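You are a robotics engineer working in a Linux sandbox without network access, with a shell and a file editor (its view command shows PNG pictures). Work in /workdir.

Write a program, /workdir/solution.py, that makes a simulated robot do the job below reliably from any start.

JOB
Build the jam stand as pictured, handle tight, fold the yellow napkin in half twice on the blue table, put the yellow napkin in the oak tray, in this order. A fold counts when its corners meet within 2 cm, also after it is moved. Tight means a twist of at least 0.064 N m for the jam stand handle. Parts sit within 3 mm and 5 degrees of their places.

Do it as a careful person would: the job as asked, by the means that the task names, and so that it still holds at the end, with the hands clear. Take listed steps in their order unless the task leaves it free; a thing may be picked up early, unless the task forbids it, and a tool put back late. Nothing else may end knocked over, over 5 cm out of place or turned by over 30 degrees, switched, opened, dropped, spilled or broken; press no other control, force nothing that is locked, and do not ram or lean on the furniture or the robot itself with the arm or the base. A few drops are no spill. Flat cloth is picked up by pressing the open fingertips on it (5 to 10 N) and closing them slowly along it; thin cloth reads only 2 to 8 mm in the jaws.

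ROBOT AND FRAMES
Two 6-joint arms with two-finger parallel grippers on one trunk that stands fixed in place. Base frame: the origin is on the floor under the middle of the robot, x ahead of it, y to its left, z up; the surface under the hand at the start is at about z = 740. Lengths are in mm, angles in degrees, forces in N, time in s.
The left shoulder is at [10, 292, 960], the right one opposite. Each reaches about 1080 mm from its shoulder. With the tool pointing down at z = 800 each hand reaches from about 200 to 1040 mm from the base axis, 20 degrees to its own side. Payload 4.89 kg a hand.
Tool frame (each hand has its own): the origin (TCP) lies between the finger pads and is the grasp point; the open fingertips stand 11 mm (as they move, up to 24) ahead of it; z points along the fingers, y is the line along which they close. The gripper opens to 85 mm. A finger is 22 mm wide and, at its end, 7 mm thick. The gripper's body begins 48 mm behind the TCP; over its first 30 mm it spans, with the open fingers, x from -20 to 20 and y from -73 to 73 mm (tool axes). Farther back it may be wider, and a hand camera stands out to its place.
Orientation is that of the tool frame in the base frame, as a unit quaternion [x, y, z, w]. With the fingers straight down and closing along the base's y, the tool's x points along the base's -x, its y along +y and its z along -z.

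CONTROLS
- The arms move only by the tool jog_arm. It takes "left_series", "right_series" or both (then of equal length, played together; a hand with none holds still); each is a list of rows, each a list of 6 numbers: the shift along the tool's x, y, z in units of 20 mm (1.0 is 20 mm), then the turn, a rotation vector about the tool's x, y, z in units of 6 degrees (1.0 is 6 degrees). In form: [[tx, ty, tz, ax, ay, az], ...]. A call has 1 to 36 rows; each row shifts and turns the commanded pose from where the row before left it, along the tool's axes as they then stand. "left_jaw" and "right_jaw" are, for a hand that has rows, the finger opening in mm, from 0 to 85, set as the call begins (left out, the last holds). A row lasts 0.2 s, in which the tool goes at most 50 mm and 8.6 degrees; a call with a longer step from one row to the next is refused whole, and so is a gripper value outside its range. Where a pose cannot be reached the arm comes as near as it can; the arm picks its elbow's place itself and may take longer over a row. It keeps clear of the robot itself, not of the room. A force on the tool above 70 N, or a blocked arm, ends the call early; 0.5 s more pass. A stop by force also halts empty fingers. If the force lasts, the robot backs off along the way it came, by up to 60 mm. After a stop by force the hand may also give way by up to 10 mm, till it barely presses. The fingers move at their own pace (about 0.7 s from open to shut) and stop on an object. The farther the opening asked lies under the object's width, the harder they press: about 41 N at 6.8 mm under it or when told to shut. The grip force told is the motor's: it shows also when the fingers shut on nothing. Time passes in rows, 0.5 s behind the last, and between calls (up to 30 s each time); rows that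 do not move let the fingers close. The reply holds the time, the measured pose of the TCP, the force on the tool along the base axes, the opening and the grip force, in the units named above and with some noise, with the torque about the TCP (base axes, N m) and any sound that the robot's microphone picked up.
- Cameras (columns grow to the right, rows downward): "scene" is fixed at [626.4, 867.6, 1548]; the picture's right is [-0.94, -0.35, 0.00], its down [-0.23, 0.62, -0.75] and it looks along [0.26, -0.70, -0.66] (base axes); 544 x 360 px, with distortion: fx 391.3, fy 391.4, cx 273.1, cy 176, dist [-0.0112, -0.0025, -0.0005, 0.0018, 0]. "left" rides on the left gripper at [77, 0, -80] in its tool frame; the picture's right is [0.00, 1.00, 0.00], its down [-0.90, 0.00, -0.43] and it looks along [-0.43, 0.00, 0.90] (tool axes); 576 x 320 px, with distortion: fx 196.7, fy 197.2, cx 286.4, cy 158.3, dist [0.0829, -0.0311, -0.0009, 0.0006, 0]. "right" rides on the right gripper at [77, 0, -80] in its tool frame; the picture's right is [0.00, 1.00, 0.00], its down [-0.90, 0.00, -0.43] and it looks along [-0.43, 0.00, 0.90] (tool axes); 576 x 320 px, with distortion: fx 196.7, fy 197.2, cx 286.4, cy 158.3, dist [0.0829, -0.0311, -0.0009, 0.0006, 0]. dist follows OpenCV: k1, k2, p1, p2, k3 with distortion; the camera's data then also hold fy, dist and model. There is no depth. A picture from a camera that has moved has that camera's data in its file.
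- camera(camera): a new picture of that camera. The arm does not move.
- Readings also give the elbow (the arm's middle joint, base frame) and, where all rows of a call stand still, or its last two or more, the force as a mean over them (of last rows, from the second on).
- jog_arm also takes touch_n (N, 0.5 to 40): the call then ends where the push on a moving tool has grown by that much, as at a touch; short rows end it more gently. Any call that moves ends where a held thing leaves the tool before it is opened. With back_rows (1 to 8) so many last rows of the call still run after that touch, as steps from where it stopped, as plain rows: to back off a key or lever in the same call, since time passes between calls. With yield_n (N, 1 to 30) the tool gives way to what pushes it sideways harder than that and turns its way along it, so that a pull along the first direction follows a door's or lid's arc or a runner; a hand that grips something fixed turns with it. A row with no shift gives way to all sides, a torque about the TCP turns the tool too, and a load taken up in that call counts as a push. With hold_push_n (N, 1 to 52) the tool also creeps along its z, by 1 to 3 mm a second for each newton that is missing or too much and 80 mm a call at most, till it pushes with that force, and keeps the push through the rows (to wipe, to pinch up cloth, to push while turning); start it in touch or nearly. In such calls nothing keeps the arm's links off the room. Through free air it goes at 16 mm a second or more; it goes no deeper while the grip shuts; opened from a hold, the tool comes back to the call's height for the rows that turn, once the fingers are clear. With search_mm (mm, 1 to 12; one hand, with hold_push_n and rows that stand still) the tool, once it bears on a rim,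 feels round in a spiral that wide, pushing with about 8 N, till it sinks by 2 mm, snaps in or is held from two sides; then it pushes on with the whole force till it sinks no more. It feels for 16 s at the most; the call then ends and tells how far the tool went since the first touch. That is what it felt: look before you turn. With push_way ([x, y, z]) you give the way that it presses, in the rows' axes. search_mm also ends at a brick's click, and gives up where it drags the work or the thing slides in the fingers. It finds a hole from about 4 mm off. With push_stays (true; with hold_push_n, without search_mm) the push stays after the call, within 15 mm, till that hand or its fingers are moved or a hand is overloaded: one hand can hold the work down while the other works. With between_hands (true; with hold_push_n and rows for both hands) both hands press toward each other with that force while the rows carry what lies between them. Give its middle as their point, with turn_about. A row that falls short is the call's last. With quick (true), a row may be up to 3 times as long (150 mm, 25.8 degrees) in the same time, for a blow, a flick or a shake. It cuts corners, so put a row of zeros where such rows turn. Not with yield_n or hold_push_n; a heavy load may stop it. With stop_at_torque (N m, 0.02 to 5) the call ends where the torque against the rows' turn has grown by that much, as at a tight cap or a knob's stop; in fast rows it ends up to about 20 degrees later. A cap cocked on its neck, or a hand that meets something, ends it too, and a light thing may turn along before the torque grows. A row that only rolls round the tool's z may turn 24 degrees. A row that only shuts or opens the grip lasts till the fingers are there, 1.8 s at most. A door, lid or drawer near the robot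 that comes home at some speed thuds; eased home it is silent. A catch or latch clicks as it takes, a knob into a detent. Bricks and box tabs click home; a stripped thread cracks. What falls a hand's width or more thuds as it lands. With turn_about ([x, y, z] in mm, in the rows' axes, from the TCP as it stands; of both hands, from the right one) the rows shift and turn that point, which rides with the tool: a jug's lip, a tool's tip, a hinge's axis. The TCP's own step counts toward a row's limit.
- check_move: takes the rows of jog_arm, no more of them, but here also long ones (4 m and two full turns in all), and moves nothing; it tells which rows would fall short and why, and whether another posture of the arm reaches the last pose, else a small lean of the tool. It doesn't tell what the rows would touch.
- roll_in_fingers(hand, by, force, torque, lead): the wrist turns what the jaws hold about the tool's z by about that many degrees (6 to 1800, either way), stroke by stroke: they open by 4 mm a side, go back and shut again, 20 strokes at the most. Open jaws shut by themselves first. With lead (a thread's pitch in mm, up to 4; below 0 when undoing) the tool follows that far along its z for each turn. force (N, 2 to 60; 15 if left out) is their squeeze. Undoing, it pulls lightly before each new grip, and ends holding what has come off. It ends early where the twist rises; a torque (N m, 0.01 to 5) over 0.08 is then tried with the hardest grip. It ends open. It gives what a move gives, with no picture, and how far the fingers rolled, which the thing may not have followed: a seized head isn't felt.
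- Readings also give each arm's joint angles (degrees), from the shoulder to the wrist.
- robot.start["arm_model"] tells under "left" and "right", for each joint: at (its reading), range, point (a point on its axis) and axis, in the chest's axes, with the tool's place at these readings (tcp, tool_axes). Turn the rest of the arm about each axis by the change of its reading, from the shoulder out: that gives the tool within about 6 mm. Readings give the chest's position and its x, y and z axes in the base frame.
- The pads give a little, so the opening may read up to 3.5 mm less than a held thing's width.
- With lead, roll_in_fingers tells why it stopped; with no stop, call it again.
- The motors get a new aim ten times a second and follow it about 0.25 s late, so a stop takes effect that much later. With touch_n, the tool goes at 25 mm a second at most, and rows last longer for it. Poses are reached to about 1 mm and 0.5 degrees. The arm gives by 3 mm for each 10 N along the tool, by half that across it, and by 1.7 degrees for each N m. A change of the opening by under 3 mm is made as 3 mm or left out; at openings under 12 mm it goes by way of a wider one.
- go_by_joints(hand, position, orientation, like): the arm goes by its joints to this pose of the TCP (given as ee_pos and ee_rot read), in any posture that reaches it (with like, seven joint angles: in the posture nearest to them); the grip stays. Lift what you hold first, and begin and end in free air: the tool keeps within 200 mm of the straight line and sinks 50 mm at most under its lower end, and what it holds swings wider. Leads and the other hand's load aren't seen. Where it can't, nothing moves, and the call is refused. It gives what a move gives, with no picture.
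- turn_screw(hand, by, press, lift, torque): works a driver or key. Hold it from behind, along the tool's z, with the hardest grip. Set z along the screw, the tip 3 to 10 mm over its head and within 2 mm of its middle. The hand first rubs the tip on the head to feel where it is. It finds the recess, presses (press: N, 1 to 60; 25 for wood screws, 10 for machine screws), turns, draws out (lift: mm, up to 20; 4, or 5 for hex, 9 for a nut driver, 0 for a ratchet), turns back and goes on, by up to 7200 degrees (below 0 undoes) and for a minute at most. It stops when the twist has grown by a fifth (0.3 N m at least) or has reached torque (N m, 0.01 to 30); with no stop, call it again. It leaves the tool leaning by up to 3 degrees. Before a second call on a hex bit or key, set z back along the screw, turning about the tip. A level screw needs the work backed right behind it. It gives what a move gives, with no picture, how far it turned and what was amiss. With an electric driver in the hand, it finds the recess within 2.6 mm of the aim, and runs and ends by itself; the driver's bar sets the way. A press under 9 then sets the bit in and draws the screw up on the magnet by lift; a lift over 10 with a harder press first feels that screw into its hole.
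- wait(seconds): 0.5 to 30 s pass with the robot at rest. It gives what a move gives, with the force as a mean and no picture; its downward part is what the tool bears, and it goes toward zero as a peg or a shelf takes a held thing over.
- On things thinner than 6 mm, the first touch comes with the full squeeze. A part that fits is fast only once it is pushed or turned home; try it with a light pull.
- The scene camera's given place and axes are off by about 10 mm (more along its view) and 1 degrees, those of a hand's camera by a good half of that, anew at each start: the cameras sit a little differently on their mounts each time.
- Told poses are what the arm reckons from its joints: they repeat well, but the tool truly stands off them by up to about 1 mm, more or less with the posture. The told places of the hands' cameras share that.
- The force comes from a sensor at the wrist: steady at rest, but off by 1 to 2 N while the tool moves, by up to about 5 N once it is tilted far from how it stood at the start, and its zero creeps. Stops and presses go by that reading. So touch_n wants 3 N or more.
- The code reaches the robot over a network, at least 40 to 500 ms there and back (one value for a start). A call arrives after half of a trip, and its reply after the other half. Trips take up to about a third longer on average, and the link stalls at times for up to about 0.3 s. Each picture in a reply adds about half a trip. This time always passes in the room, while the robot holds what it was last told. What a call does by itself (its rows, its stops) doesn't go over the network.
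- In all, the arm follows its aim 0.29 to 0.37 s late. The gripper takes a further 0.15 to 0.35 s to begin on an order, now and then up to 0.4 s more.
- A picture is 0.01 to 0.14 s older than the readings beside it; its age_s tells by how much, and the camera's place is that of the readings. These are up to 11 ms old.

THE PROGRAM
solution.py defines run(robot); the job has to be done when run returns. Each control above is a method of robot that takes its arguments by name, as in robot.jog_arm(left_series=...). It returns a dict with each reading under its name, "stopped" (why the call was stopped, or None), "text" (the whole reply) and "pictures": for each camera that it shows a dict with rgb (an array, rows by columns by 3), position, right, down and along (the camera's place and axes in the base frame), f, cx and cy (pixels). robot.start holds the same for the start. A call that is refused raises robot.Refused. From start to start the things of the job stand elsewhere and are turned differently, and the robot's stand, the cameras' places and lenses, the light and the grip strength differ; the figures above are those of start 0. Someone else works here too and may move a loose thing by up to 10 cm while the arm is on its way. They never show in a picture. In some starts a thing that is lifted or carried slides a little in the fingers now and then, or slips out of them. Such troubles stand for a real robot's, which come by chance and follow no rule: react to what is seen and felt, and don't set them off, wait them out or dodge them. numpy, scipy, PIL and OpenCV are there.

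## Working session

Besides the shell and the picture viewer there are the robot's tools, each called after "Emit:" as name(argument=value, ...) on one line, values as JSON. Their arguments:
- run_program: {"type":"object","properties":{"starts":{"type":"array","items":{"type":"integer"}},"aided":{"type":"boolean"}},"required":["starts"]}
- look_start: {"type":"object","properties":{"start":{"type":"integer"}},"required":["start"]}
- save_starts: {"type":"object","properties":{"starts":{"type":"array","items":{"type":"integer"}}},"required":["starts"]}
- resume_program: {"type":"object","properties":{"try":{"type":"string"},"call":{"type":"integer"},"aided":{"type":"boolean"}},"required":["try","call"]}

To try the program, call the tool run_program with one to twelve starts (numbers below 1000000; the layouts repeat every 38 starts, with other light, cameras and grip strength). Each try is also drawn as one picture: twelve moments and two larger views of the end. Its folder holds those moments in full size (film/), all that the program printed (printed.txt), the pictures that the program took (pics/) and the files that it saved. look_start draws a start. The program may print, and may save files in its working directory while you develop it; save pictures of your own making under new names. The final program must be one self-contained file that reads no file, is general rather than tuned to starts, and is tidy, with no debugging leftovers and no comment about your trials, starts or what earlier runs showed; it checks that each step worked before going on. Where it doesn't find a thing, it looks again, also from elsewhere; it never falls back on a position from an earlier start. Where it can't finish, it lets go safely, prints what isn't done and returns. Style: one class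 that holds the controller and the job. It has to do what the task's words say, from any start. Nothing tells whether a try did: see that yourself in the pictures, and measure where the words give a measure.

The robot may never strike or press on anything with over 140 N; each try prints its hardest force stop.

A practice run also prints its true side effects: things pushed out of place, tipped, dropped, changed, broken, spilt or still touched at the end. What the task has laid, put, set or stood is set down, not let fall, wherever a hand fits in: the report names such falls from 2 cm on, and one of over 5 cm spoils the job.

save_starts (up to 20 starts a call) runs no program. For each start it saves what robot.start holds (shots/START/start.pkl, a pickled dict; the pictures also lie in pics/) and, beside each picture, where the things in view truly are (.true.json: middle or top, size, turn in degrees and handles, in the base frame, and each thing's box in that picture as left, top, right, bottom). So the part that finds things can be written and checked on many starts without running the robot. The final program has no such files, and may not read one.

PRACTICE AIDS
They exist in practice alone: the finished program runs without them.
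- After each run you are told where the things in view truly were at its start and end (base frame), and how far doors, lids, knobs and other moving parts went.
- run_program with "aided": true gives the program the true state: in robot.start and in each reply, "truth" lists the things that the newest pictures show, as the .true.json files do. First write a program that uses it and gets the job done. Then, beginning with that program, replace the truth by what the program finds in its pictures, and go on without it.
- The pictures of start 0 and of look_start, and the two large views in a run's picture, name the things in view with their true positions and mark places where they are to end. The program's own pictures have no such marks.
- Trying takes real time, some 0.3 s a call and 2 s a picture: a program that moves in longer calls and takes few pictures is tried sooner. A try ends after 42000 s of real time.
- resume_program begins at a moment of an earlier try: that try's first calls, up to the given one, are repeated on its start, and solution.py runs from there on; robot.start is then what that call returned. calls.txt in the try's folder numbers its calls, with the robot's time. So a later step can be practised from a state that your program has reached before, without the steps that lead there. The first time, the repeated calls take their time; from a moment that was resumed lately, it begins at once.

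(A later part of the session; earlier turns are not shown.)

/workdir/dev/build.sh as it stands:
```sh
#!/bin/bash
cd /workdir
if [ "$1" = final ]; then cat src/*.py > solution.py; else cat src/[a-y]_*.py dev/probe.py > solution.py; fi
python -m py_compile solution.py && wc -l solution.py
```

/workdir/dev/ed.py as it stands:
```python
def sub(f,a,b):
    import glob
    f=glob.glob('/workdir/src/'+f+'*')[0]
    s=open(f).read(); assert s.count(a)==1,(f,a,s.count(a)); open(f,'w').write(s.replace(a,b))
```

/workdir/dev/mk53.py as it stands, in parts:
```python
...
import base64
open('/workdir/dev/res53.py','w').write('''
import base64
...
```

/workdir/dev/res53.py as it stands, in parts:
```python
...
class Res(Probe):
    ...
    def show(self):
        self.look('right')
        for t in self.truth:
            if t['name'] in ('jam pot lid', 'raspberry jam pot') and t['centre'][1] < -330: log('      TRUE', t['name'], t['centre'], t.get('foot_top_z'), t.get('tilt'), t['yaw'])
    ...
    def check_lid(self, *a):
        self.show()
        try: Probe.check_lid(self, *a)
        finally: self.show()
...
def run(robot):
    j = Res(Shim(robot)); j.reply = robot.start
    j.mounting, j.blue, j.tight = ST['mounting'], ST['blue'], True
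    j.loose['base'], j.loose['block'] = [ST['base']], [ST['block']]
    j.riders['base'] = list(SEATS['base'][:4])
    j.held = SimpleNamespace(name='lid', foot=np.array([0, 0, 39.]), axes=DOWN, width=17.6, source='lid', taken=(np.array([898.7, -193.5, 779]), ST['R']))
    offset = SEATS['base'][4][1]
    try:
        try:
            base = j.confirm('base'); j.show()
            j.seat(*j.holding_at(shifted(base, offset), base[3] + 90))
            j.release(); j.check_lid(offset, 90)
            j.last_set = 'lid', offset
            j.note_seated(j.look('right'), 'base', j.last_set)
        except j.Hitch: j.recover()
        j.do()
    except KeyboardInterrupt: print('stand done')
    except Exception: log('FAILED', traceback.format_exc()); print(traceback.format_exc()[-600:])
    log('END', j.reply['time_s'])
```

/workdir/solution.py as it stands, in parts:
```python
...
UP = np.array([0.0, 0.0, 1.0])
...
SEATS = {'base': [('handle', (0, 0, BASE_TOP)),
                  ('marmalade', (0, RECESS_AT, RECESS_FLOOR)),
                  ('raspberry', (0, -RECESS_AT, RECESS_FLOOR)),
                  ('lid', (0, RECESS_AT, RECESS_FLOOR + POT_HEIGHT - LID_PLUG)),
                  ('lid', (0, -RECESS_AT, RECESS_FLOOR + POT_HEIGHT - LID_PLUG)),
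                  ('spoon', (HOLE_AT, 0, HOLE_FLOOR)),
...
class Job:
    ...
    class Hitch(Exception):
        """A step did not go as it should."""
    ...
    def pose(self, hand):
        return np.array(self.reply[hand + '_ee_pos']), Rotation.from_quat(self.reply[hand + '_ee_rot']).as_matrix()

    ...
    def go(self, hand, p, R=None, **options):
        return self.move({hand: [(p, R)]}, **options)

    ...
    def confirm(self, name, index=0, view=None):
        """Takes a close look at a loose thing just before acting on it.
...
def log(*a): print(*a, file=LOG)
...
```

```bash
cd /workdir; cut -c1-135 runs/055_start3059/log.txt | grep -v "LOOK right show" | sed -n 1,125p
```

```text
1 LOOK right confirm
   FIT base [ 683.6 -308.6  740.    -3.2] moved [-0.9 -0.3  0.  -0.3] sight 0.45 match 1.00 off [-1.4  0.4] yaw -0.2 z [740.0, 771.0] t
      TRUE jam pot lid [682.0, -361.0, 849.0] [834.0, 864.0] 0 -51.0
      TRUE raspberry jam pot [681.0, -363.0, 783.0] [753.0, 813.0] 0 -59.0
3 R 308.1 touch_down<seat [681.1, -361.5, 859.9] F [-0.2, 0.5, 0.2] w 17.6 32.2  
4 R 310.3 touch_down<seat [680.9, -361.4, 851.3] F [-0.2, 0.3, 0.3] w 17.3 31.5 stopped in row 7 (right hand): the force on the tool ch
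   TOUCH 5.3
      TRUE jam pot lid [681.0, -360.0, 827.0] [811.0, 843.0] 3 -50.0
      TRUE raspberry jam pot [681.0, -363.0, 783.0] [753.0, 813.0] 0 -59.0
6 R 312.1 touch_down<seat [682.7, -360.7, 853.9] F [-0.3, 0.4, -0.3] w 17.3 31.9  
7 R 313.6 touch_down<seat [683.3, -361.2, 851.3] F [-0.6, 0.4, 1.4] w 17.3 31.6 stopped in row 4 (right hand): the force on the tool ch
   TOUCH 5.3
      TRUE jam pot lid [683.0, -360.0, 827.0] [810.0, 844.0] 3 -50.0
      TRUE raspberry jam pot [681.0, -363.0, 783.0] [753.0, 813.0] 0 -59.0
9 R 315.4 touch_down<seat [680.1, -360.2, 854.2] F [0.0, 0.2, 0.2] w 17.3 31.8  
10 R 317.2 touch_down<seat [680.4, -360.4, 850.9] F [0.3, 0.1, 0.5] w 17.3 31.8 stopped in row 5 (right hand): the force on the tool ch
   TOUCH 4.9
      TRUE jam pot lid [680.0, -359.0, 827.0] [810.0, 844.0] 4 -49.0
      TRUE raspberry jam pot [681.0, -363.0, 783.0] [753.0, 813.0] 0 -59.0
12 R 319.0 touch_down<seat [680.6, -362.6, 854.1] F [-0.2, 0.5, -0.3] w 17.3 31.4  
13 R 320.7 touch_down<seat [680.9, -362.7, 849.8] F [0.2, 0.0, 0.0] w 17.3 31.8 stopped in row 5 (right hand): the force on the tool ch
   TOUCH 3.8
      TRUE jam pot lid [681.0, -361.0, 826.0] [808.0, 844.0] 5 -49.0
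      TRUE raspberry jam pot [681.0, -363.0, 783.0] [753.0, 813.0] 0 -59.0
15 R 322.5 touch_down<seat [681.8, -364.0, 857.4] F [0.1, 0.6, -0.1] w 17.3 31.8  
16 R 324.7 touch_down<seat [681.7, -363.2, 848.8] F [-0.7, -0.6, 1.1] w 17.3 31.2 stopped in row 7 (right hand): the force on the tool 
   TOUCH 2.8
      TRUE jam pot lid [682.0, -362.0, 825.0] [807.0, 843.0] 5 -49.0
      TRUE raspberry jam pot [681.0, -363.0, 783.0] [753.0, 814.0] 1 -59.0
18 R 326.5 touch_down<seat [681.4, -364.2, 856.3] F [-0.2, 0.0, -0.2] w 17.3 31.6  
19 R 328.7 touch_down<seat [681.2, -364.0, 848.2] F [0.1, 0.0, 0.9] w 17.3 31.5 stopped in row 8 (right hand): the force on the tool ch
   TOUCH 2.2
      TRUE jam pot lid [681.0, -363.0, 824.0] [806.0, 842.0] 5 -49.0
      TRUE raspberry jam pot [681.0, -363.0, 783.0] [753.0, 813.0] 0 -59.0
21 R 330.9 release [680.1, -363.8, 848.0] F [0.0, 0.2, 0.25] w 32.0 0.1  
22 R 332.8 release [680.1, -363.9, 908.2] F [-0.4, 0.3, -0.2] w 32.0 0.2  
      TRUE jam pot lid [681.0, -363.0, 821.0] [807.0, 836.0] 0 -49.0
      TRUE raspberry jam pot [681.0, -363.0, 783.0] [753.0, 813.0] 0 -58.0
24 R 335.0 check_lid [681.6, -361.7, 874.7] F [0.0, 0.47, -0.02] w 0.0 28.9  
25 R 337.7 check_lid [681.7, -361.3, 859.8] F [-0.4, 0.3, 1.2] w 0.0 29.4 stopped in row 10 (right hand): the force on the tool changed
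26 R 339.6 check_lid [680.8, -361.5, 906.5] F [-0.43, 0.45, 0.13] w 32.0 0.0  
      TRUE jam pot lid [681.0, -363.0, 821.0] [807.0, 836.0] 0 -49.0
      TRUE raspberry jam pot [681.0, -363.0, 783.0] [753.0, 813.0] 0 -58.0
28 LOOK right 
   FIT lid [ 680.3 -362.5  807.    -3.1] moved [-1.  -1.1 -0.   0. ] sight 0.91 match 1.00 off [-0.7  0.5] yaw -44.1 z [807.0, 836.0] t
   SITS base ('lid', (0, -53, 67)) True
29 R 345.6 travel<survey [811.0, -339.9, 1009.9] F [0.03, 1.05, 0.65] w 85.0 0.1  
30 LOOK right survey
   AT base [ 684.1 -308.5  740.    -3.1] off [-0.9  0.5] yaw -0.1 z [740.0, 771.0] tilt 0
   AT block [ 792.4 -445.4  740.    -0.4] off [-1.6 -0.4] yaw -0.4 z [740.0, 762.0] tilt 0
31 R 349.2 travel<stance<fit_part [844.8, -443.6, 892.4] F [0.14, 0.42, 0.32] w 85.0 0.0  
32 LOOK right stance<fit_part
   FIT block [ 793.4 -445.4  740.    -0.3] moved [1.  0.1 0.  0.1] sight 0.74 match 1.00 off [-0.6 -0.4] yaw -0.3 z [740.0, 762.0] tilt
   STANCE ('block', (-26, 0, 6)) 11.1 0.0
33 R 352.9 travel<take_standing<fit_part [767.5, -445.1, 911.5] F [-0.63, 0.28, 0.25] w 39.6 0.1  
34 LOOK right confirm<take_standing<fit_part
   FIT block [ 794.4 -445.1  740.    -0.3] moved [1.  0.3 0.  0. ] sight 0.75 match 0.91 off [ 0.4 -0.1] yaw -0.3 z [740.0, 762.0] tilt
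35 R 357.0 come_down<take_standing<fit_part [768.8, -444.7, 852.6] F [-0.2, 0.4, 0.4] w 39.6 0.1  
36 R 359.0 grip<take_standing<fit_part [768.8, -444.7, 852.7] F [-0.3, 0.43, 0.74] w 23.0 32.8  
37 R 360.6 take_standing<fit_part [768.5, -444.9, 874.1] F [-0.1, 0.2, -0.2] w 23.0 33.0  
38 R 365.1 travel<bring<fit_part [716.1, -310.1, 890.7] F [-0.04, 0.45, 0.2] w 23.0 33.3  
39 LOOK right confirm<bring<fit_part
   FIT base [ 684.3 -308.5  740.    -3.1] moved [ 0.2 -0.   0.  -0.1] sight 0.42 match 1.00 off [-0.7  0.5] yaw -0.1 z [740.0, 771.0] t
40 R 367.1 touch_down<seat<fit_part [716.4, -310.3, 876.9] F [-0.4, 0.3, 0.5] w 23.0 33.1  
41 R 370.9 touch_down<seat<fit_part [716.6, -310.1, 852.9] F [0.1, 0.5, 1.0] w 23.0 32.9 stopped in row 16 (right hand): the force on t
   TOUCH 0.2
42 R 372.9 release<fit_part [716.6, -310.2, 853.0] F [-0.22, 0.38, 0.5] w 37.4 0.1  
43 R 374.8 release<fit_part [716.0, -310.2, 912.7] F [-0.9, 0.2, -0.4] w 37.4 0.1  
44 LOOK right fit_part
   FIT spoon [ 716.1 -310.2  746.    -3.1] moved [ 0.  0.  0. -0.] sight 0.00 match 0.00 off [0.1 0.8] yaw 10.9 z [746.0, 862.0] tilt 0
   SITS base ('spoon', (32, 0, 6)) False
45 R 378.9 travel<survey [810.5, -339.8, 1010.0] F [-0.01, 0.85, 1.04] w 85.3 0.1  
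46 LOOK right survey
   FIT spoon [ 715.5 -310.2  746.    -8.9] moved [-0.6 -0.  -0.  -5.8] sight 0.94 match 0.59 off [-0.5  0.8] yaw 5.1 z [746.0, 862.0] t
   SITS base ('spoon', (32, 0, 6)) True
   AT base [ 684.2 -308.5  740.    -3.1] off [-0.8  0.5] yaw -0.1 z [740.0, 771.0] tilt 0
   AT block [ 792.1 -445.6  740.    -0.6] off [-1.9 -0.6] yaw -0.6 z [740.0, 762.0] tilt 0
47 R 382.5 travel<stance<fit_part [897.7, -443.0, 891.5] F [0.21, 0.41, 0.05] w 85.3 0.1  
48 LOOK right stance<fit_part
   FIT block [ 793.5 -445.4  740.    -0.3] moved [1.3 0.2 0.  0.2] sight 0.53 match 1.00 off [-0.5 -0.4] yaw -0.3 z [740.0, 762.0] tilt
   STANCE ('block', (26, 0, 6)) 0.0 0.0
49 R 386.6 travel<take_standing<fit_part [819.3, -446.0, 912.0] F [-0.24, 0.37, -0.01] w 39.6 0.1  
50 LOOK right confirm<take_standing<fit_part
   FIT block [ 793.3 -445.   740.    -0.2] moved [-0.1  0.4  0.   0.2] sight 0.88 match 0.98 off [-0.7 -0. ] yaw -0.2 z [740.0, 762.0] 
51 R 390.7 come_down<take_standing<fit_part [819.6, -445.3, 852.3] F [-0.5, 0.5, 0.6] w 39.6 0.1  
52 R 392.7 grip<take_standing<fit_part [819.6, -445.2, 852.4] F [-0.26, 0.45, 0.72] w 23.8 34.0  
53 R 394.3 take_standing<fit_part [819.6, -445.2, 874.2] F [-0.3, 0.5, -0.4] w 23.8 34.4  
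54 R 401.9 travel<bring<fit_part [652.2, -305.8, 890.3] F [-0.09, 0.41, 0.03] w 23.8 34.6  
55 LOOK right confirm<bring<fit_part
   FIT base [ 684.  -308.6  740.    -3.2] moved [-0.1 -0.1 -0.  -0.1] sight 0.48 match 1.00 off [-1.   0.4] yaw -0.2 z [740.0, 771.0] t
56 R 403.9 touch_down<seat<fit_part [651.7, -306.7, 876.8] F [-0.6, 0.5, 0.3] w 23.8 34.3  
57 R 405.8 touch_down<seat<fit_part [652.1, -306.8, 864.3] F [0.3, 0.6, 0.3] w 13.0 0.0 stopped in row 7 (right hand): the held thing l
HITCH Hitch('stopped in row 7 (right hand): the held thing left the tool; the commanded pose is now the measured one')
58 R 407.6 withdraw<recover [652.2, -306.8, 864.3] F [-0.07, 0.65, 0.29] w 26.6 0.1  
59 R 409.8 withdraw<recover [651.7, -306.7, 1000.5] F [-0.4, 0.5, -0.5] w 26.6 0.0  
60 R 411.9 withdraw<recover [580.4, -329.9, 1039.6] F [-0.3, 0.6, -0.1] w 26.6 0.1  
61 R 417.0 travel<survey [809.8, -340.1, 1010.2] F [0.24, 1.04, 0.76] w 85.3 0.1  
62 LOOK right survey
   FIT spoon [ 652.1 -306.3  746.    86. ] moved [-0.   0.8 -0.  89.3] sight 0.25 match 0.86 off [-0.9  1.7] yaw -4.0 z [746.0, 862.0] 
   SITS base ('spoon', (-32, 0, 6)) False
   FIT spoon [ 766.7 -445.4  746.    -0.5] moved [0. 0. 0. 0.] sight 1.00 match 0.00 off [  49.7 -135.4] yaw 13.5 z [746.0, 862.0] tilt
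   SITS block ('spoon', (-26, 0, 6)) False
   FIT spoon [ 818.7 -445.8  746.    -0.5] moved [0. 0. 0. 0.] sight 1.00 match 0.00 off [ 101.7 -135.8] yaw 13.5 z [746.0, 862.0] tilt
   SITS block ('spoon', (26, 0, 6)) False
63 R 426.3 travel<survey [907.1, -400.3, 1018.4] F [-0.19, 0.36, -0.03] w 85.3 0.0  
64 LOOK right survey
   FIT spoon [ 652.1 -307.2  746.    -3.3] moved [0. 0. 0. 0.] sight 0.00 match 0.00 off [-0.9  0.8] yaw 86.7 z [746.0, 862.0] tilt 0
   SITS base ('spoon', (-32, 0, 6)) False
   FIT spoon [ 768.  -444.8  746.    -0.3] moved [0. 0. 0. 0.] sight 0.00 match 0.00 off [  51.  -134.8] yaw 13.7 z [746.0, 862.0] tilt
   SITS block ('spoon', (-26, 0, 6)) False
   FIT spoon [ 821.5 -442.6  746.    89.4] moved [ 1.5  2.5 -0.  89.7] sight 1.00 match 0.29 off [ 104.5 -132.6] yaw -76.6 z [746.0, 86
   SITS block ('spoon', (26, 0, 6)) False
65 R 433.2 travel<survey [785.0, -500.0, 1009.0] F [-0.28, 0.62, 0.43] w 85.3 0.0  
66 LOOK right survey
   FIT spoon [ 650.3 -306.7  746.   -87.3] moved [ -1.5  -0.1  -0.  -84.1] sight 0.92 match 0.69 off [-2.7  1.3] yaw 2.7 z [746.0, 862.
   SITS base ('spoon', (-32, 0, 6)) True
   AT base [ 683.8 -308.4  740.    -3.2] off [-1.2  0.6] yaw -0.2 z [740.0, 771.0] tilt 0
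   AT block [ 793.  -444.7  740.    -0.3] off [-1.   0.3] yaw -0.3 z [740.0, 762.0] tilt 0
67 R 436.9 travel<stance<straighten_spoon [794.9, -311.3, 892.6] F [-0.19, 0.52, -0.06] w 85.3 0.1  
68 LOOK right stance<straighten_spoon
   FIT base [ 684.6 -308.9  740.    -3.3] moved [ 0.8 -0.5 -0.  -0.1] sight 0.31 match 1.00 off [-0.4  0.1] yaw -0.3 z [740.0, 771.0] t
   STANCE ('base', (32, 0, 6)) -11.4 0.0
69 R 441.1 travel<straighten_spoon [718.2, -310.6, 935.6] F [-0.4, 0.53, 0.11] w 40.3 0.1  
70 R 444.8 come_down<straighten_spoon [718.4, -310.5, 875.3] F [-0.7, 0.4, 0.6] w 40.3 0.1  
71 R 446.8 straighten_spoon [718.5, -310.7, 875.8] F [0.09, -0.29, 1.1] w 6.1 35.6  
```

```bash
cd /workdir && cat > dev/w55.py <<'E'
import glob,re,collections
tot=0
for d in sorted(glob.glob('/workdir/runs/0*')):
    try: L=open(d+'/log.txt').read().split('\n'); s=open(d+'/solution.py').read()
    except: continue
    n=d.split('/')[-1]
    if int(n[:3])<20 or 'def seat' not in s: continue
    inj='class Inj' in s
    kind=None; T=[]; ev=[]; held=0; t0=0
    for l in L:
        m=re.match(r'(\d+) R ([\d.]+) (\S+) .* w ([\d.]+) ([\d.]+) (.*)',l)
        if l.startswith('   TOUCH'): T.append(float(l.split()[1]))
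        if 'INJECT' in l: kind=None
        if not m: continue
        who,w,t=m[3],float(m[4]),float(m[2])
        if who.startswith('grip<'):
            kind='spoon' if 22<w<27 else 'lid' if 16<w<19 else 'pot' if w>50 else 'lying'; T=[]; t0=t
        elif kind and 'held thing l' in l:
            ev.append('%s LOST@%.0fs'%(kind,t-t0)); kind=None
        elif kind and who.startswith(('release','withdraw')):
            if T and (abs(T[-1])>2 and kind!='lying' or len(T)>4): ev.append('%s h=%.1f n=%d'%(kind,T[-1],len(T)))
            kind=None
    tot+=1
    if ev: print(n,'inj' if inj else '',ev)
print(tot)
E
python dev/w55.py; grep STANCE runs/054_start3059/log.txt
```

```text
021_start53  ['pot h=-0.1 n=6']
021_start54  ['spoon h=14.8 n=7']
021_start57  ['lying LOST@2s', 'pot h=0.0 n=9']
021_start61  ['pot h=3.5 n=3', 'spoon LOST@6s']
029_start111 inj ['pot LOST@2s']
029_start18 inj ['pot h=0.2 n=5']
029_start26 inj ['pot h=3.8 n=4']
029_start27 inj ['lying LOST@4s', 'lying h=0.7 n=6']
029_start30 inj ['lying LOST@2s', 'lying LOST@2s', 'lid LOST@2s']
029_start31 inj ['pot h=0.7 n=6', 'lid h=2.9 n=31']
029_start33 inj ['lying h=0.7 n=10', 'pot h=-0.0 n=6']
029_start58 inj ['pot h=0.4 n=7']
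030_start34 inj ['lying h=0.4 n=5']
030_start49 inj ['pot h=0.2 n=5']
030_start51 inj ['lying LOST@2s', 'lying LOST@1s', 'pot h=1.8 n=5', 'pot h=2.5 n=2']
030_start63 inj ['lying LOST@1s', 'lying LOST@17s']
030_start64 inj ['lying LOST@4s']
030_start65 inj ['lying h=-0.1 n=5', 'pot h=3.1 n=7']
030_start66 inj ['lying h=0.1 n=5', 'pot h=-0.1 n=6']
030_start67 inj ['lying h=0.2 n=5', 'pot h=3.4 n=10', 'pot LOST@4s']
031_start1002  ['lying h=0.2 n=5', 'pot h=-0.3 n=5']
031_start1003  ['lying h=-0.2 n=6', 'pot h=0.1 n=5', 'pot h=-0.3 n=5']
031_start1010  ['pot h=-0.1 n=7']
032_start1002 inj ['lying h=0.3 n=5']
032_start1003 inj ['lying h=0.2 n=7']
032_start1012 inj ['lying h=-0.2 n=8']
032_start1014 inj ['pot h=0.1 n=5']
032_start1017 inj ['pot h=-0.2 n=7']
032_start1018 inj ['lying h=0.1 n=5']
032_start1020 inj ['pot h=0.2 n=6']
033_start2000  ['pot h=0.3 n=5']
033_start2003  ['pot h=0.1 n=6']
033_start2006  ['pot h=0.7 n=5']
033_start2010  ['lying h=0.7 n=6']
033_start2011  ['spoon LOST@9s']
034_start2012  ['pot h=-0.2 n=8', 'spoon h=0.1 n=6']
034_start2014  ['lying h=0.0 n=5']
034_start2016  ['spoon LOST@7s', 'lying h=-1.5 n=13']
034_start2017  ['pot LOST@3s', 'pot LOST@4s']
034_start2019  ['pot h=0.1 n=7']
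034_start2021  ['lying LOST@4s', 'pot h=0.1 n=5']
034_start2022  ['lid LOST@6s']
037_start2022 inj ['spoon LOST@8s']
038_start3001  ['pot h=0.1 n=8', 'lid h=1.8 n=6']
038_start3003  ['pot h=0.0 n=7']
038_start3007  ['pot h=0.0 n=5']
038_start3009  ['lying h=0.4 n=6', 'pot LOST@2s']
038_start3010  ['lying h=-3.0 n=6']
039_start3010 inj ['pot h=-0.1 n=5']
048_start2000 inj ['lying h=0.5 n=5', 'pot h=3.0 n=1']
048_start2001 inj ['pot h=4.0 n=4']
048_start2002 inj ['pot h=7.3 n=1']
048_start2003 inj ['pot h=-0.1 n=6', 'lid h=-1.6 n=19', 'lid h=4.7 n=6']
048_start2005 inj ['lying h=0.3 n=7']
048_start2006 inj ['pot h=0.2 n=7']
049_start2001 inj ['pot h=8.9 n=1']
049_start2003 inj ['pot h=9.1 n=1']
049_start2004 inj ['pot h=0.6 n=6']
049_start2005 inj ['lying h=0.3 n=10']
049_start2009 inj ['pot h=8.8 n=1']
049_start2010 inj ['lid LOST@3s', 'lid h=6.6 n=19']
049_start2011 inj ['pot h=0.0 n=6']
050_start2004 inj ['pot h=7.3 n=1']
050_start2015 inj ['pot h=8.4 n=1']
050_start2016 inj ['lying LOST@7s']
052_start2017 inj ['lid LOST@4s']
052_start2019 inj ['lying h=0.7 n=13']
052_start2020 inj ['pot h=0.2 n=5']
052_start2021 inj ['lying LOST@4s', 'lid LOST@4s']
052_start2023 inj ['pot h=0.3 n=5', 'spoon h=13.5 n=36']
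052_start3047 inj ['lying LOST@12s']
054_start3059  ['lying h=3.5 n=7', 'pot h=5.4 n=7']
055_start3059  ['spoon LOST@13s']
225
   STANCE ('block', (-26, 0, 6)) 0.0 0.0
   STANCE ('block', (26, 0, 6)) 0.0 0.0
   STANCE ('base', (32, 0, 6)) -18.4 0.0
   STANCE ('base', (32, 0, 6)) 0.0 0.0
   STANCE ('base', (-32, 0, 6)) -0.0 0.0
```

```bash
cd /workdir && python - <<'E'
s=open('dev/res53.py').read()
a=s.index("    j.held = SimpleNamespace"); b=s.index("    offset = SEATS")
s=s[:a]+s[b:]
a=s.index("            base = j.confirm('base'); j.show()"); b=s.index("            j.last_set =")
s=s[:a]+"            j.check_lid(offset, 90)\n"+s[b:]
open('dev/res54.py','w').write(s)
print(s[s.index('def run'):])
E
cat src/[a-y]_*.py dev/probe.py dev/res54.py > solution.py && python -m py_compile solution.py
```

```text
def run(robot):
    j = Res(Shim(robot)); j.reply = robot.start
    j.mounting, j.blue, j.tight = ST['mounting'], ST['blue'], True
    j.loose['base'], j.loose['block'] = [ST['base']], [ST['block']]
    j.riders['base'] = list(SEATS['base'][:4])
    offset = SEATS['base'][4][1]
    try:
        try:
            j.check_lid(offset, 90)
            j.last_set = 'lid', offset
            j.note_seated(j.look('right'), 'base', j.last_set)
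        except j.Hitch: j.recover()
        j.do()
    except KeyboardInterrupt: print('stand done')
    except Exception: log('FAILED', traceback.format_exc()); print(traceback.format_exc()[-600:])
    log('END', j.reply['time_s'])
```

Emit:
resume_program(try="053_start3059", call=138, aided=true)

```text
start 3059: the program ran to its end; ended at 534 s after 78 calls; force stops 0; side effects: none; picture: runs/056_start3059/film.png
truly, at the start (base frame, mm): jam stand base middle [685.0, -310.0, 755.0], turned -93.0 degrees; marmalade pot middle [808.0, -201.0, 770.0], turned -82.0 degrees; jam pot lid middle [899.0, -193.0, 754.0], turned -97.0 degrees; raspberry jam pot middle [792.0, -282.0, 770.0], turned -101.0 degrees; jam pot lid middle [896.0, -359.0, 754.0], turned -92.0 degrees; jam spoon middle [768.0, -445.0, 804.0], turned -90.0 degrees; jam spoon middle [820.0, -445.0, 804.0], turned -90.0 degrees; jam stand handle middle [1000.0, -255.0, 751.0], turned -169.0 degrees; yellow napkin middle [835.0, 25.0, 741.0], its own corners [[637.0, 177.0, 741.0], [679.0, -172.0, 741.0], [1034.0, -129.0, 741.0], [991.0, 221.0, 741.0]], 99% lying open; blue table top [960.0, 20.0, 740.0], turned -90.0 degrees; napkin tray top [800.0, 400.0, 745.0], turned -114.0 degrees; oak tray middle [800.0, 400.0, 757.0], turned -114.0 degrees; spoon block middle [794.0, -445.0, 751.0], turned -90.0 degrees
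truly, at the end (base frame, mm): jam stand base middle [685.0, -309.0, 755.0], turned -93.0 degrees; marmalade pot middle [688.0, -256.0, 783.0], turned -120.0 degrees; jam pot lid middle [681.0, -361.0, 821.0], turned -7.0 degrees; raspberry jam pot middle [681.0, -362.0, 783.0], turned -59.0 degrees; jam pot lid middle [688.0, -257.0, 821.0], turned -140.0 degrees; jam spoon middle [717.0, -311.0, 804.0], turned -93.0 degrees; jam spoon middle [652.0, -307.0, 804.0], turned -93.0 degrees; jam stand handle middle [685.0, -309.0, 820.0], turned -36.0 degrees; yellow napkin middle [835.0, 25.0, 741.0], its own corners [[637.0, 177.0, 741.0], [679.0, -172.0, 741.0], [1034.0, -129.0, 741.0], [991.0, 221.0, 741.0]], 99% lying open; blue table top [960.0, 20.0, 740.0], turned -90.0 degrees; napkin tray top [800.0, 400.0, 745.0], turned -114.0 degrees; spoon block middle [794.0, -445.0, 751.0], turned -90.0 degrees; oak tray middle [800.0, 400.0, 757.0], turned -114.0 degrees
stand done
```

```bash
cd /workdir; cut -c1-150 runs/056_start3059/log.txt | grep -v "LOOK right show" | sed -n 1,75p
```

```text
      TRUE jam pot lid [681.0, -361.0, 825.0] [805.0, 845.0] 8 -47.0
      TRUE raspberry jam pot [681.0, -362.0, 783.0] [753.0, 813.0] 0 -59.0
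2 R 370.9 check_lid [681.4, -361.8, 874.6] F [0.04, 0.39, 0.07] w 0.0 29.6  
3 R 373.4 check_lid [682.0, -360.9, 863.8] F [0.4, 0.5, 0.6] w 0.0 29.0 stopped in row 9 (right hand): the force on the tool changed by as much as was
4 R 375.2 check_lid [682.0, -361.0, 906.3] F [-0.41, 0.48, 0.09] w 32.0 0.2  
      TRUE jam pot lid [681.0, -362.0, 821.0] [807.0, 836.0] 0 -49.0
      TRUE raspberry jam pot [681.0, -362.0, 783.0] [753.0, 813.0] 0 -59.0
HITCH Hitch('a lid sits crooked on its pot')
6 R 377.4 withdraw<recover [682.0, -361.0, 906.3] F [-0.22, 0.5, 0.02] w 46.1 0.0  
7 R 379.2 withdraw<recover [682.1, -360.8, 999.9] F [-0.1, 0.4, 0.0] w 46.1 0.1  
8 R 382.0 withdraw<recover [580.1, -329.9, 1040.2] F [0.1, 0.2, 0.5] w 46.1 0.0  
9 R 385.8 travel<survey [809.5, -339.4, 1009.5] F [0.29, 1.11, 0.81] w 85.0 0.1  
10 LOOK right survey
   AT base [ 684.3 -308.1  740.    -3.2] off [-0.7  0.9] yaw -0.2 z [740.0, 771.0] tilt 0
   AT block [ 792.3 -445.3  740.    -0.6] off [-1.7 -0.3] yaw -0.6 z [740.0, 762.0] tilt 0
   AT lid [ 683.3 -361.1  813.     0. ] off [2.3 0.9] yaw -41.0 z [807.0, 836.0] tilt 0
11 R 393.1 travel<take_standing<fit_part [684.1, -361.9, 912.7] F [-0.09, 0.29, 0.18] w 46.8 0.0  
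12 R 396.8 come_down<take_standing<fit_part [683.3, -360.5, 852.1] F [-0.1, 0.2, 0.7] w 46.8 0.0  
13 R 399.0 grip<take_standing<fit_part [683.3, -360.5, 852.2] F [-0.27, 0.39, 0.65] w 17.6 37.0  
14 R 400.6 take_standing<fit_part [683.0, -360.7, 874.0] F [0.0, 0.8, -0.1] w 17.6 36.8  
15 R 406.7 travel<put_aside<fit_part [780.2, -315.6, 804.2] F [-0.16, 0.37, -0.03] w 17.6 36.6  
16 R 408.1 touch_down<put_aside<fit_part [779.8, -313.9, 796.8] F [-0.2, -0.3, 0.6] w 17.6 36.7  
17 R 410.6 touch_down<put_aside<fit_part [779.3, -314.6, 785.4] F [-0.2, 0.7, 0.6] w 17.6 36.5 stopped in row 9 (right hand): the force on the tool ch
   TOUCH 6.2
      TRUE raspberry jam pot [681.0, -362.0, 783.0] [753.0, 813.0] 0 -59.0
19 R 412.8 release<put_aside<fit_part [779.3, -314.6, 785.4] F [-0.42, 0.36, 0.4] w 31.3 0.1  
20 R 414.6 release<put_aside<fit_part [779.5, -315.8, 845.7] F [0.0, 1.1, -0.1] w 31.3 0.0  
21 R 418.8 travel<survey [810.1, -340.7, 1008.9] F [-0.23, 0.98, 0.59] w 85.3 0.1  
22 LOOK right survey
   AT base [ 684.3 -308.1  740.    -3.2] off [-0.7  0.9] yaw -0.2 z [740.0, 771.0] tilt 0
   AT block [ 792.3 -445.5  740.    -0.6] off [-1.7 -0.5] yaw -0.6 z [740.0, 762.0] tilt 0
   AT lid [ 776.8 -316.6  740.    -0. ] off [-1.2  0.4] yaw -42.0 z [740.0, 769.0] tilt 0
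23 R 423.6 travel<take_standing<fit_part [777.2, -316.2, 839.7] F [-0.08, 0.45, 0.07] w 34.9 0.1  
24 LOOK right confirm<take_standing<fit_part
   FIT lid [ 776.9 -316.9  740.    -0. ] moved [ 0.1 -0.3 -0.  -0. ] sight 1.00 match 1.00 off [-1.1  0.1] yaw -42.0 z [740.0, 769.0] tilt 0
25 R 427.6 come_down<take_standing<fit_part [776.6, -317.0, 778.7] F [0.2, 0.2, 0.5] w 34.9 0.1  
26 R 429.6 grip<take_standing<fit_part [776.6, -317.0, 778.8] F [0.05, 0.35, 0.55] w 18.0 37.3  
27 R 431.4 take_standing<fit_part [776.5, -317.2, 800.7] F [-0.4, 0.7, -0.6] w 18.0 36.4  
28 R 436.3 travel<bring<fit_part [681.8, -360.9, 874.0] F [-0.45, 0.56, -0.04] w 18.0 37.1  
29 LOOK right confirm<bring<fit_part
   FIT base [ 684.  -308.3  740.    -3.4] moved [-0.4 -0.2  0.  -0.2] sight 0.45 match 0.95 off [-1.   0.7] yaw -0.4 z [740.0, 771.0] tilt 0
30 R 438.2 touch_down<seat<fit_part [681.0, -361.8, 860.0] F [-0.1, 0.9, 0.0] w 18.0 36.6  
31 R 440.9 touch_down<seat<fit_part [680.9, -362.5, 845.9] F [0.1, -0.3, 1.0] w 18.0 36.8 stopped in row 10 (right hand): the force on the tool change
   TOUCH 0.1
      TRUE jam pot lid [681.0, -361.0, 822.0] [807.0, 836.0] 0 -7.0
      TRUE raspberry jam pot [681.0, -362.0, 783.0] [753.0, 813.0] 0 -59.0
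33 R 443.1 release<fit_part [681.2, -361.7, 845.9] F [-0.28, 0.21, 0.32] w 32.0 0.0  
34 R 444.9 release<fit_part [681.3, -361.7, 905.8] F [0.0, 0.4, -0.2] w 32.0 0.1  
      TRUE jam pot lid [681.0, -361.0, 821.0] [807.0, 836.0] 0 -7.0
      TRUE raspberry jam pot [681.0, -362.0, 783.0] [753.0, 813.0] 0 -59.0
36 R 447.1 check_lid<fit_part [680.7, -361.3, 875.0] F [0.02, 0.61, 0.04] w 0.0 28.0  
37 R 449.9 check_lid<fit_part [680.8, -361.2, 859.6] F [-0.3, 0.2, 0.5] w 0.0 28.1 stopped in row 10 (right hand): the force on the tool changed by as
38 R 451.7 check_lid<fit_part [681.3, -361.2, 906.5] F [-0.38, 0.74, 0.07] w 32.0 0.1  
      TRUE jam pot lid [681.0, -361.0, 821.0] [807.0, 836.0] 0 -7.0
      TRUE raspberry jam pot [681.0, -362.0, 783.0] [753.0, 813.0] 0 -59.0
40 LOOK right fit_part
   FIT lid [ 680.5 -361.4  807.    -3.3] moved [-0.7 -0.3 -0.  -0. ] sight 0.91 match 1.00 off [-0.5 -0.4] yaw -86.3 z [807.0, 836.0] tilt 0
   SITS base ('lid', (0, -53, 67)) True
41 R 457.7 travel<survey [809.6, -340.6, 1010.0] F [-0.04, 1.08, 0.44] w 85.3 0.0  
42 LOOK right survey
   AT base [ 684.2 -308.2  740.    -3.3] off [-0.8  0.8] yaw -0.3 z [740.0, 771.0] tilt 0
   AT block [ 792.5 -445.6  740.    -0.4] off [-1.5 -0.6] yaw -0.4 z [740.0, 762.0] tilt 0
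43 R 461.4 travel<stance<fit_part [846.2, -442.4, 892.3] F [-0.14, 0.49, -0.12] w 85.3 0.1  
44 LOOK right stance<fit_part
   FIT block [ 793.5 -445.3  740.    -0.2] moved [1.1 0.3 0.  0.2] sight 0.74 match 1.00 off [-0.5 -0.3] yaw -0.2 z [740.0, 762.0] tilt 0
   STANCE ('block', (-26, 0, 6)) 0.0 0.0
45 R 465.6 travel<take_standing<fit_part [767.6, -444.5, 911.1] F [-0.29, 0.33, -0.17] w 40.0 0.0  
46 LOOK right confirm<take_standing<fit_part
   FIT block [ 793.6 -445.1  740.    -0.3] moved [ 0.1  0.2  0.  -0.1] sight 0.69 match 0.86 off [-0.4 -0.1] yaw -0.3 z [740.0, 762.0] tilt 0
47 R 469.6 come_down<take_standing<fit_part [767.6, -445.5, 853.3] F [-0.5, 0.7, 0.4] w 40.0 0.0  
48 R 471.6 grip<take_standing<fit_part [767.6, -445.5, 853.5] F [-0.37, 0.46, 0.75] w 23.8 32.6  
49 R 473.3 take_standing<fit_part [767.1, -445.4, 874.8] F [-0.1, 0.6, -0.4] w 23.8 32.5  
50 R 477.6 travel<bring<fit_part [715.6, -309.8, 892.2] F [-0.29, 0.17, 0.09] w 23.8 33.3  
51 LOOK right confirm<bring<fit_part
   FIT base [ 684.4 -308.7  740.    -3.2] moved [ 0.2 -0.5  0.   0. ] sight 0.42 match 1.00 off [-0.6  0.3] yaw -0.2 z [740.0, 771.0] tilt 0
```

```bash
cd /workdir/dev && cat > e65.py <<'E'
from ed import sub
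sub('e_', """        self.go('right', p + 14 * UP, R, jaw=0, pause=4)
        self.go('right', p - 5 * UP, R, step=2, touch_n=5)
        gap = self.pose('right')[0][2] - p[2]
        self.go('right', p + 46 * UP, jaw=32, pause=3)
        if gap > 2:
            raise self.Hitch('a lid sits crooked on its pot')
""", """        for _ in range(2):
            self.go('right', p + 14 * UP, R, jaw=0, pause=4)
            self.go('right', p - 5 * UP, R, step=2, touch_n=5)
            if self.pose('right')[0][2] < p[2] + 1.5:
                self.go('right', p + 46 * UP, jaw=32, pause=3)
                return
        raise self.Hitch('a lid sits crooked on its pot')
""")
E
python e65.py && cd .. && dev/build.sh final && awk 'length>120' solution.py | wc -l && diff /tmp/solution_051.py solution.py; grep -n "open(\|pickle\|truth\|print(" solution.py; cp solution.py /tmp/solution_057.py; rm -rf /tmp/src_057; cp -r src /tmp/src_057
```

```text
1397 solution.py
0
105c105
< RECESS_AT, HOLE_AT, BLOCK_HOLE_AT, POT_HEIGHT, LID_PLUG, KNOB_AT = 53, 32, 26, 60, 6, 111
---
> RECESS_AT, HOLE_AT, BLOCK_HOLE_AT, POT_HEIGHT, LID_HEIGHT, LID_PLUG, KNOB_AT = 53, 32, 26, 60, 29, 6, 111
110c110
< LID = [solid((LID_PLUG, 28), (9, 28)), solid((0, 9), (27, 9), (29, 6))]
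---
> LID = [solid((LID_PLUG, 28), (9, 28)), solid((0, 9), (27, 9), (LID_HEIGHT, 6))]
953c953,956
<         """Carries the held part to above its seat, looks at the base again and gives the pose that seats it."""
---
>         """Carries the held part to above its seat, looks at the base again and gives the pose that seats it.
> 
>         Where the close look fails, the base is looked for from above, and that view decides whether it has moved.
>         """
955c958,959
<         for _ in range(2):
---
>         unmoved = False
>         for _ in range(3):
959a964,965
>             if unmoved:
>                 return p, R
964a971
>                 unmoved = apart(self.loose['base'][0], base) < 3
1125a1133,1134
>         if name == 'lid':
>             self.check_lid(offset, yaw)
1127a1137,1148
> 
>     def check_lid(self, offset, yaw):
>         """Presses the shut fingertips on the knob of a lid, and feels by its height that the lid is right down."""
>         base = self.loose['base'][0]
>         p, R = self.by_tips(shifted(base, offset)[:3] + LID_HEIGHT * UP, rz(base[3] + yaw) @ DOWN)
>         for _ in range(2):
>             self.go('right', p + 14 * UP, R, jaw=0, pause=4)
>             self.go('right', p - 5 * UP, R, step=2, touch_n=5)
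>             if self.pose('right')[0][2] < p[2] + 1.5:
>                 self.go('right', p + 46 * UP, jaw=32, pause=3)
>                 return
>         raise self.Hitch('a lid sits crooked on its pot')
1391:                print(f'Not done: {", ".join(list(steps)[done:])} ({hitch}).')
1393:        print('The jam stand is built, and the napkin lies folded in the tray.')
```

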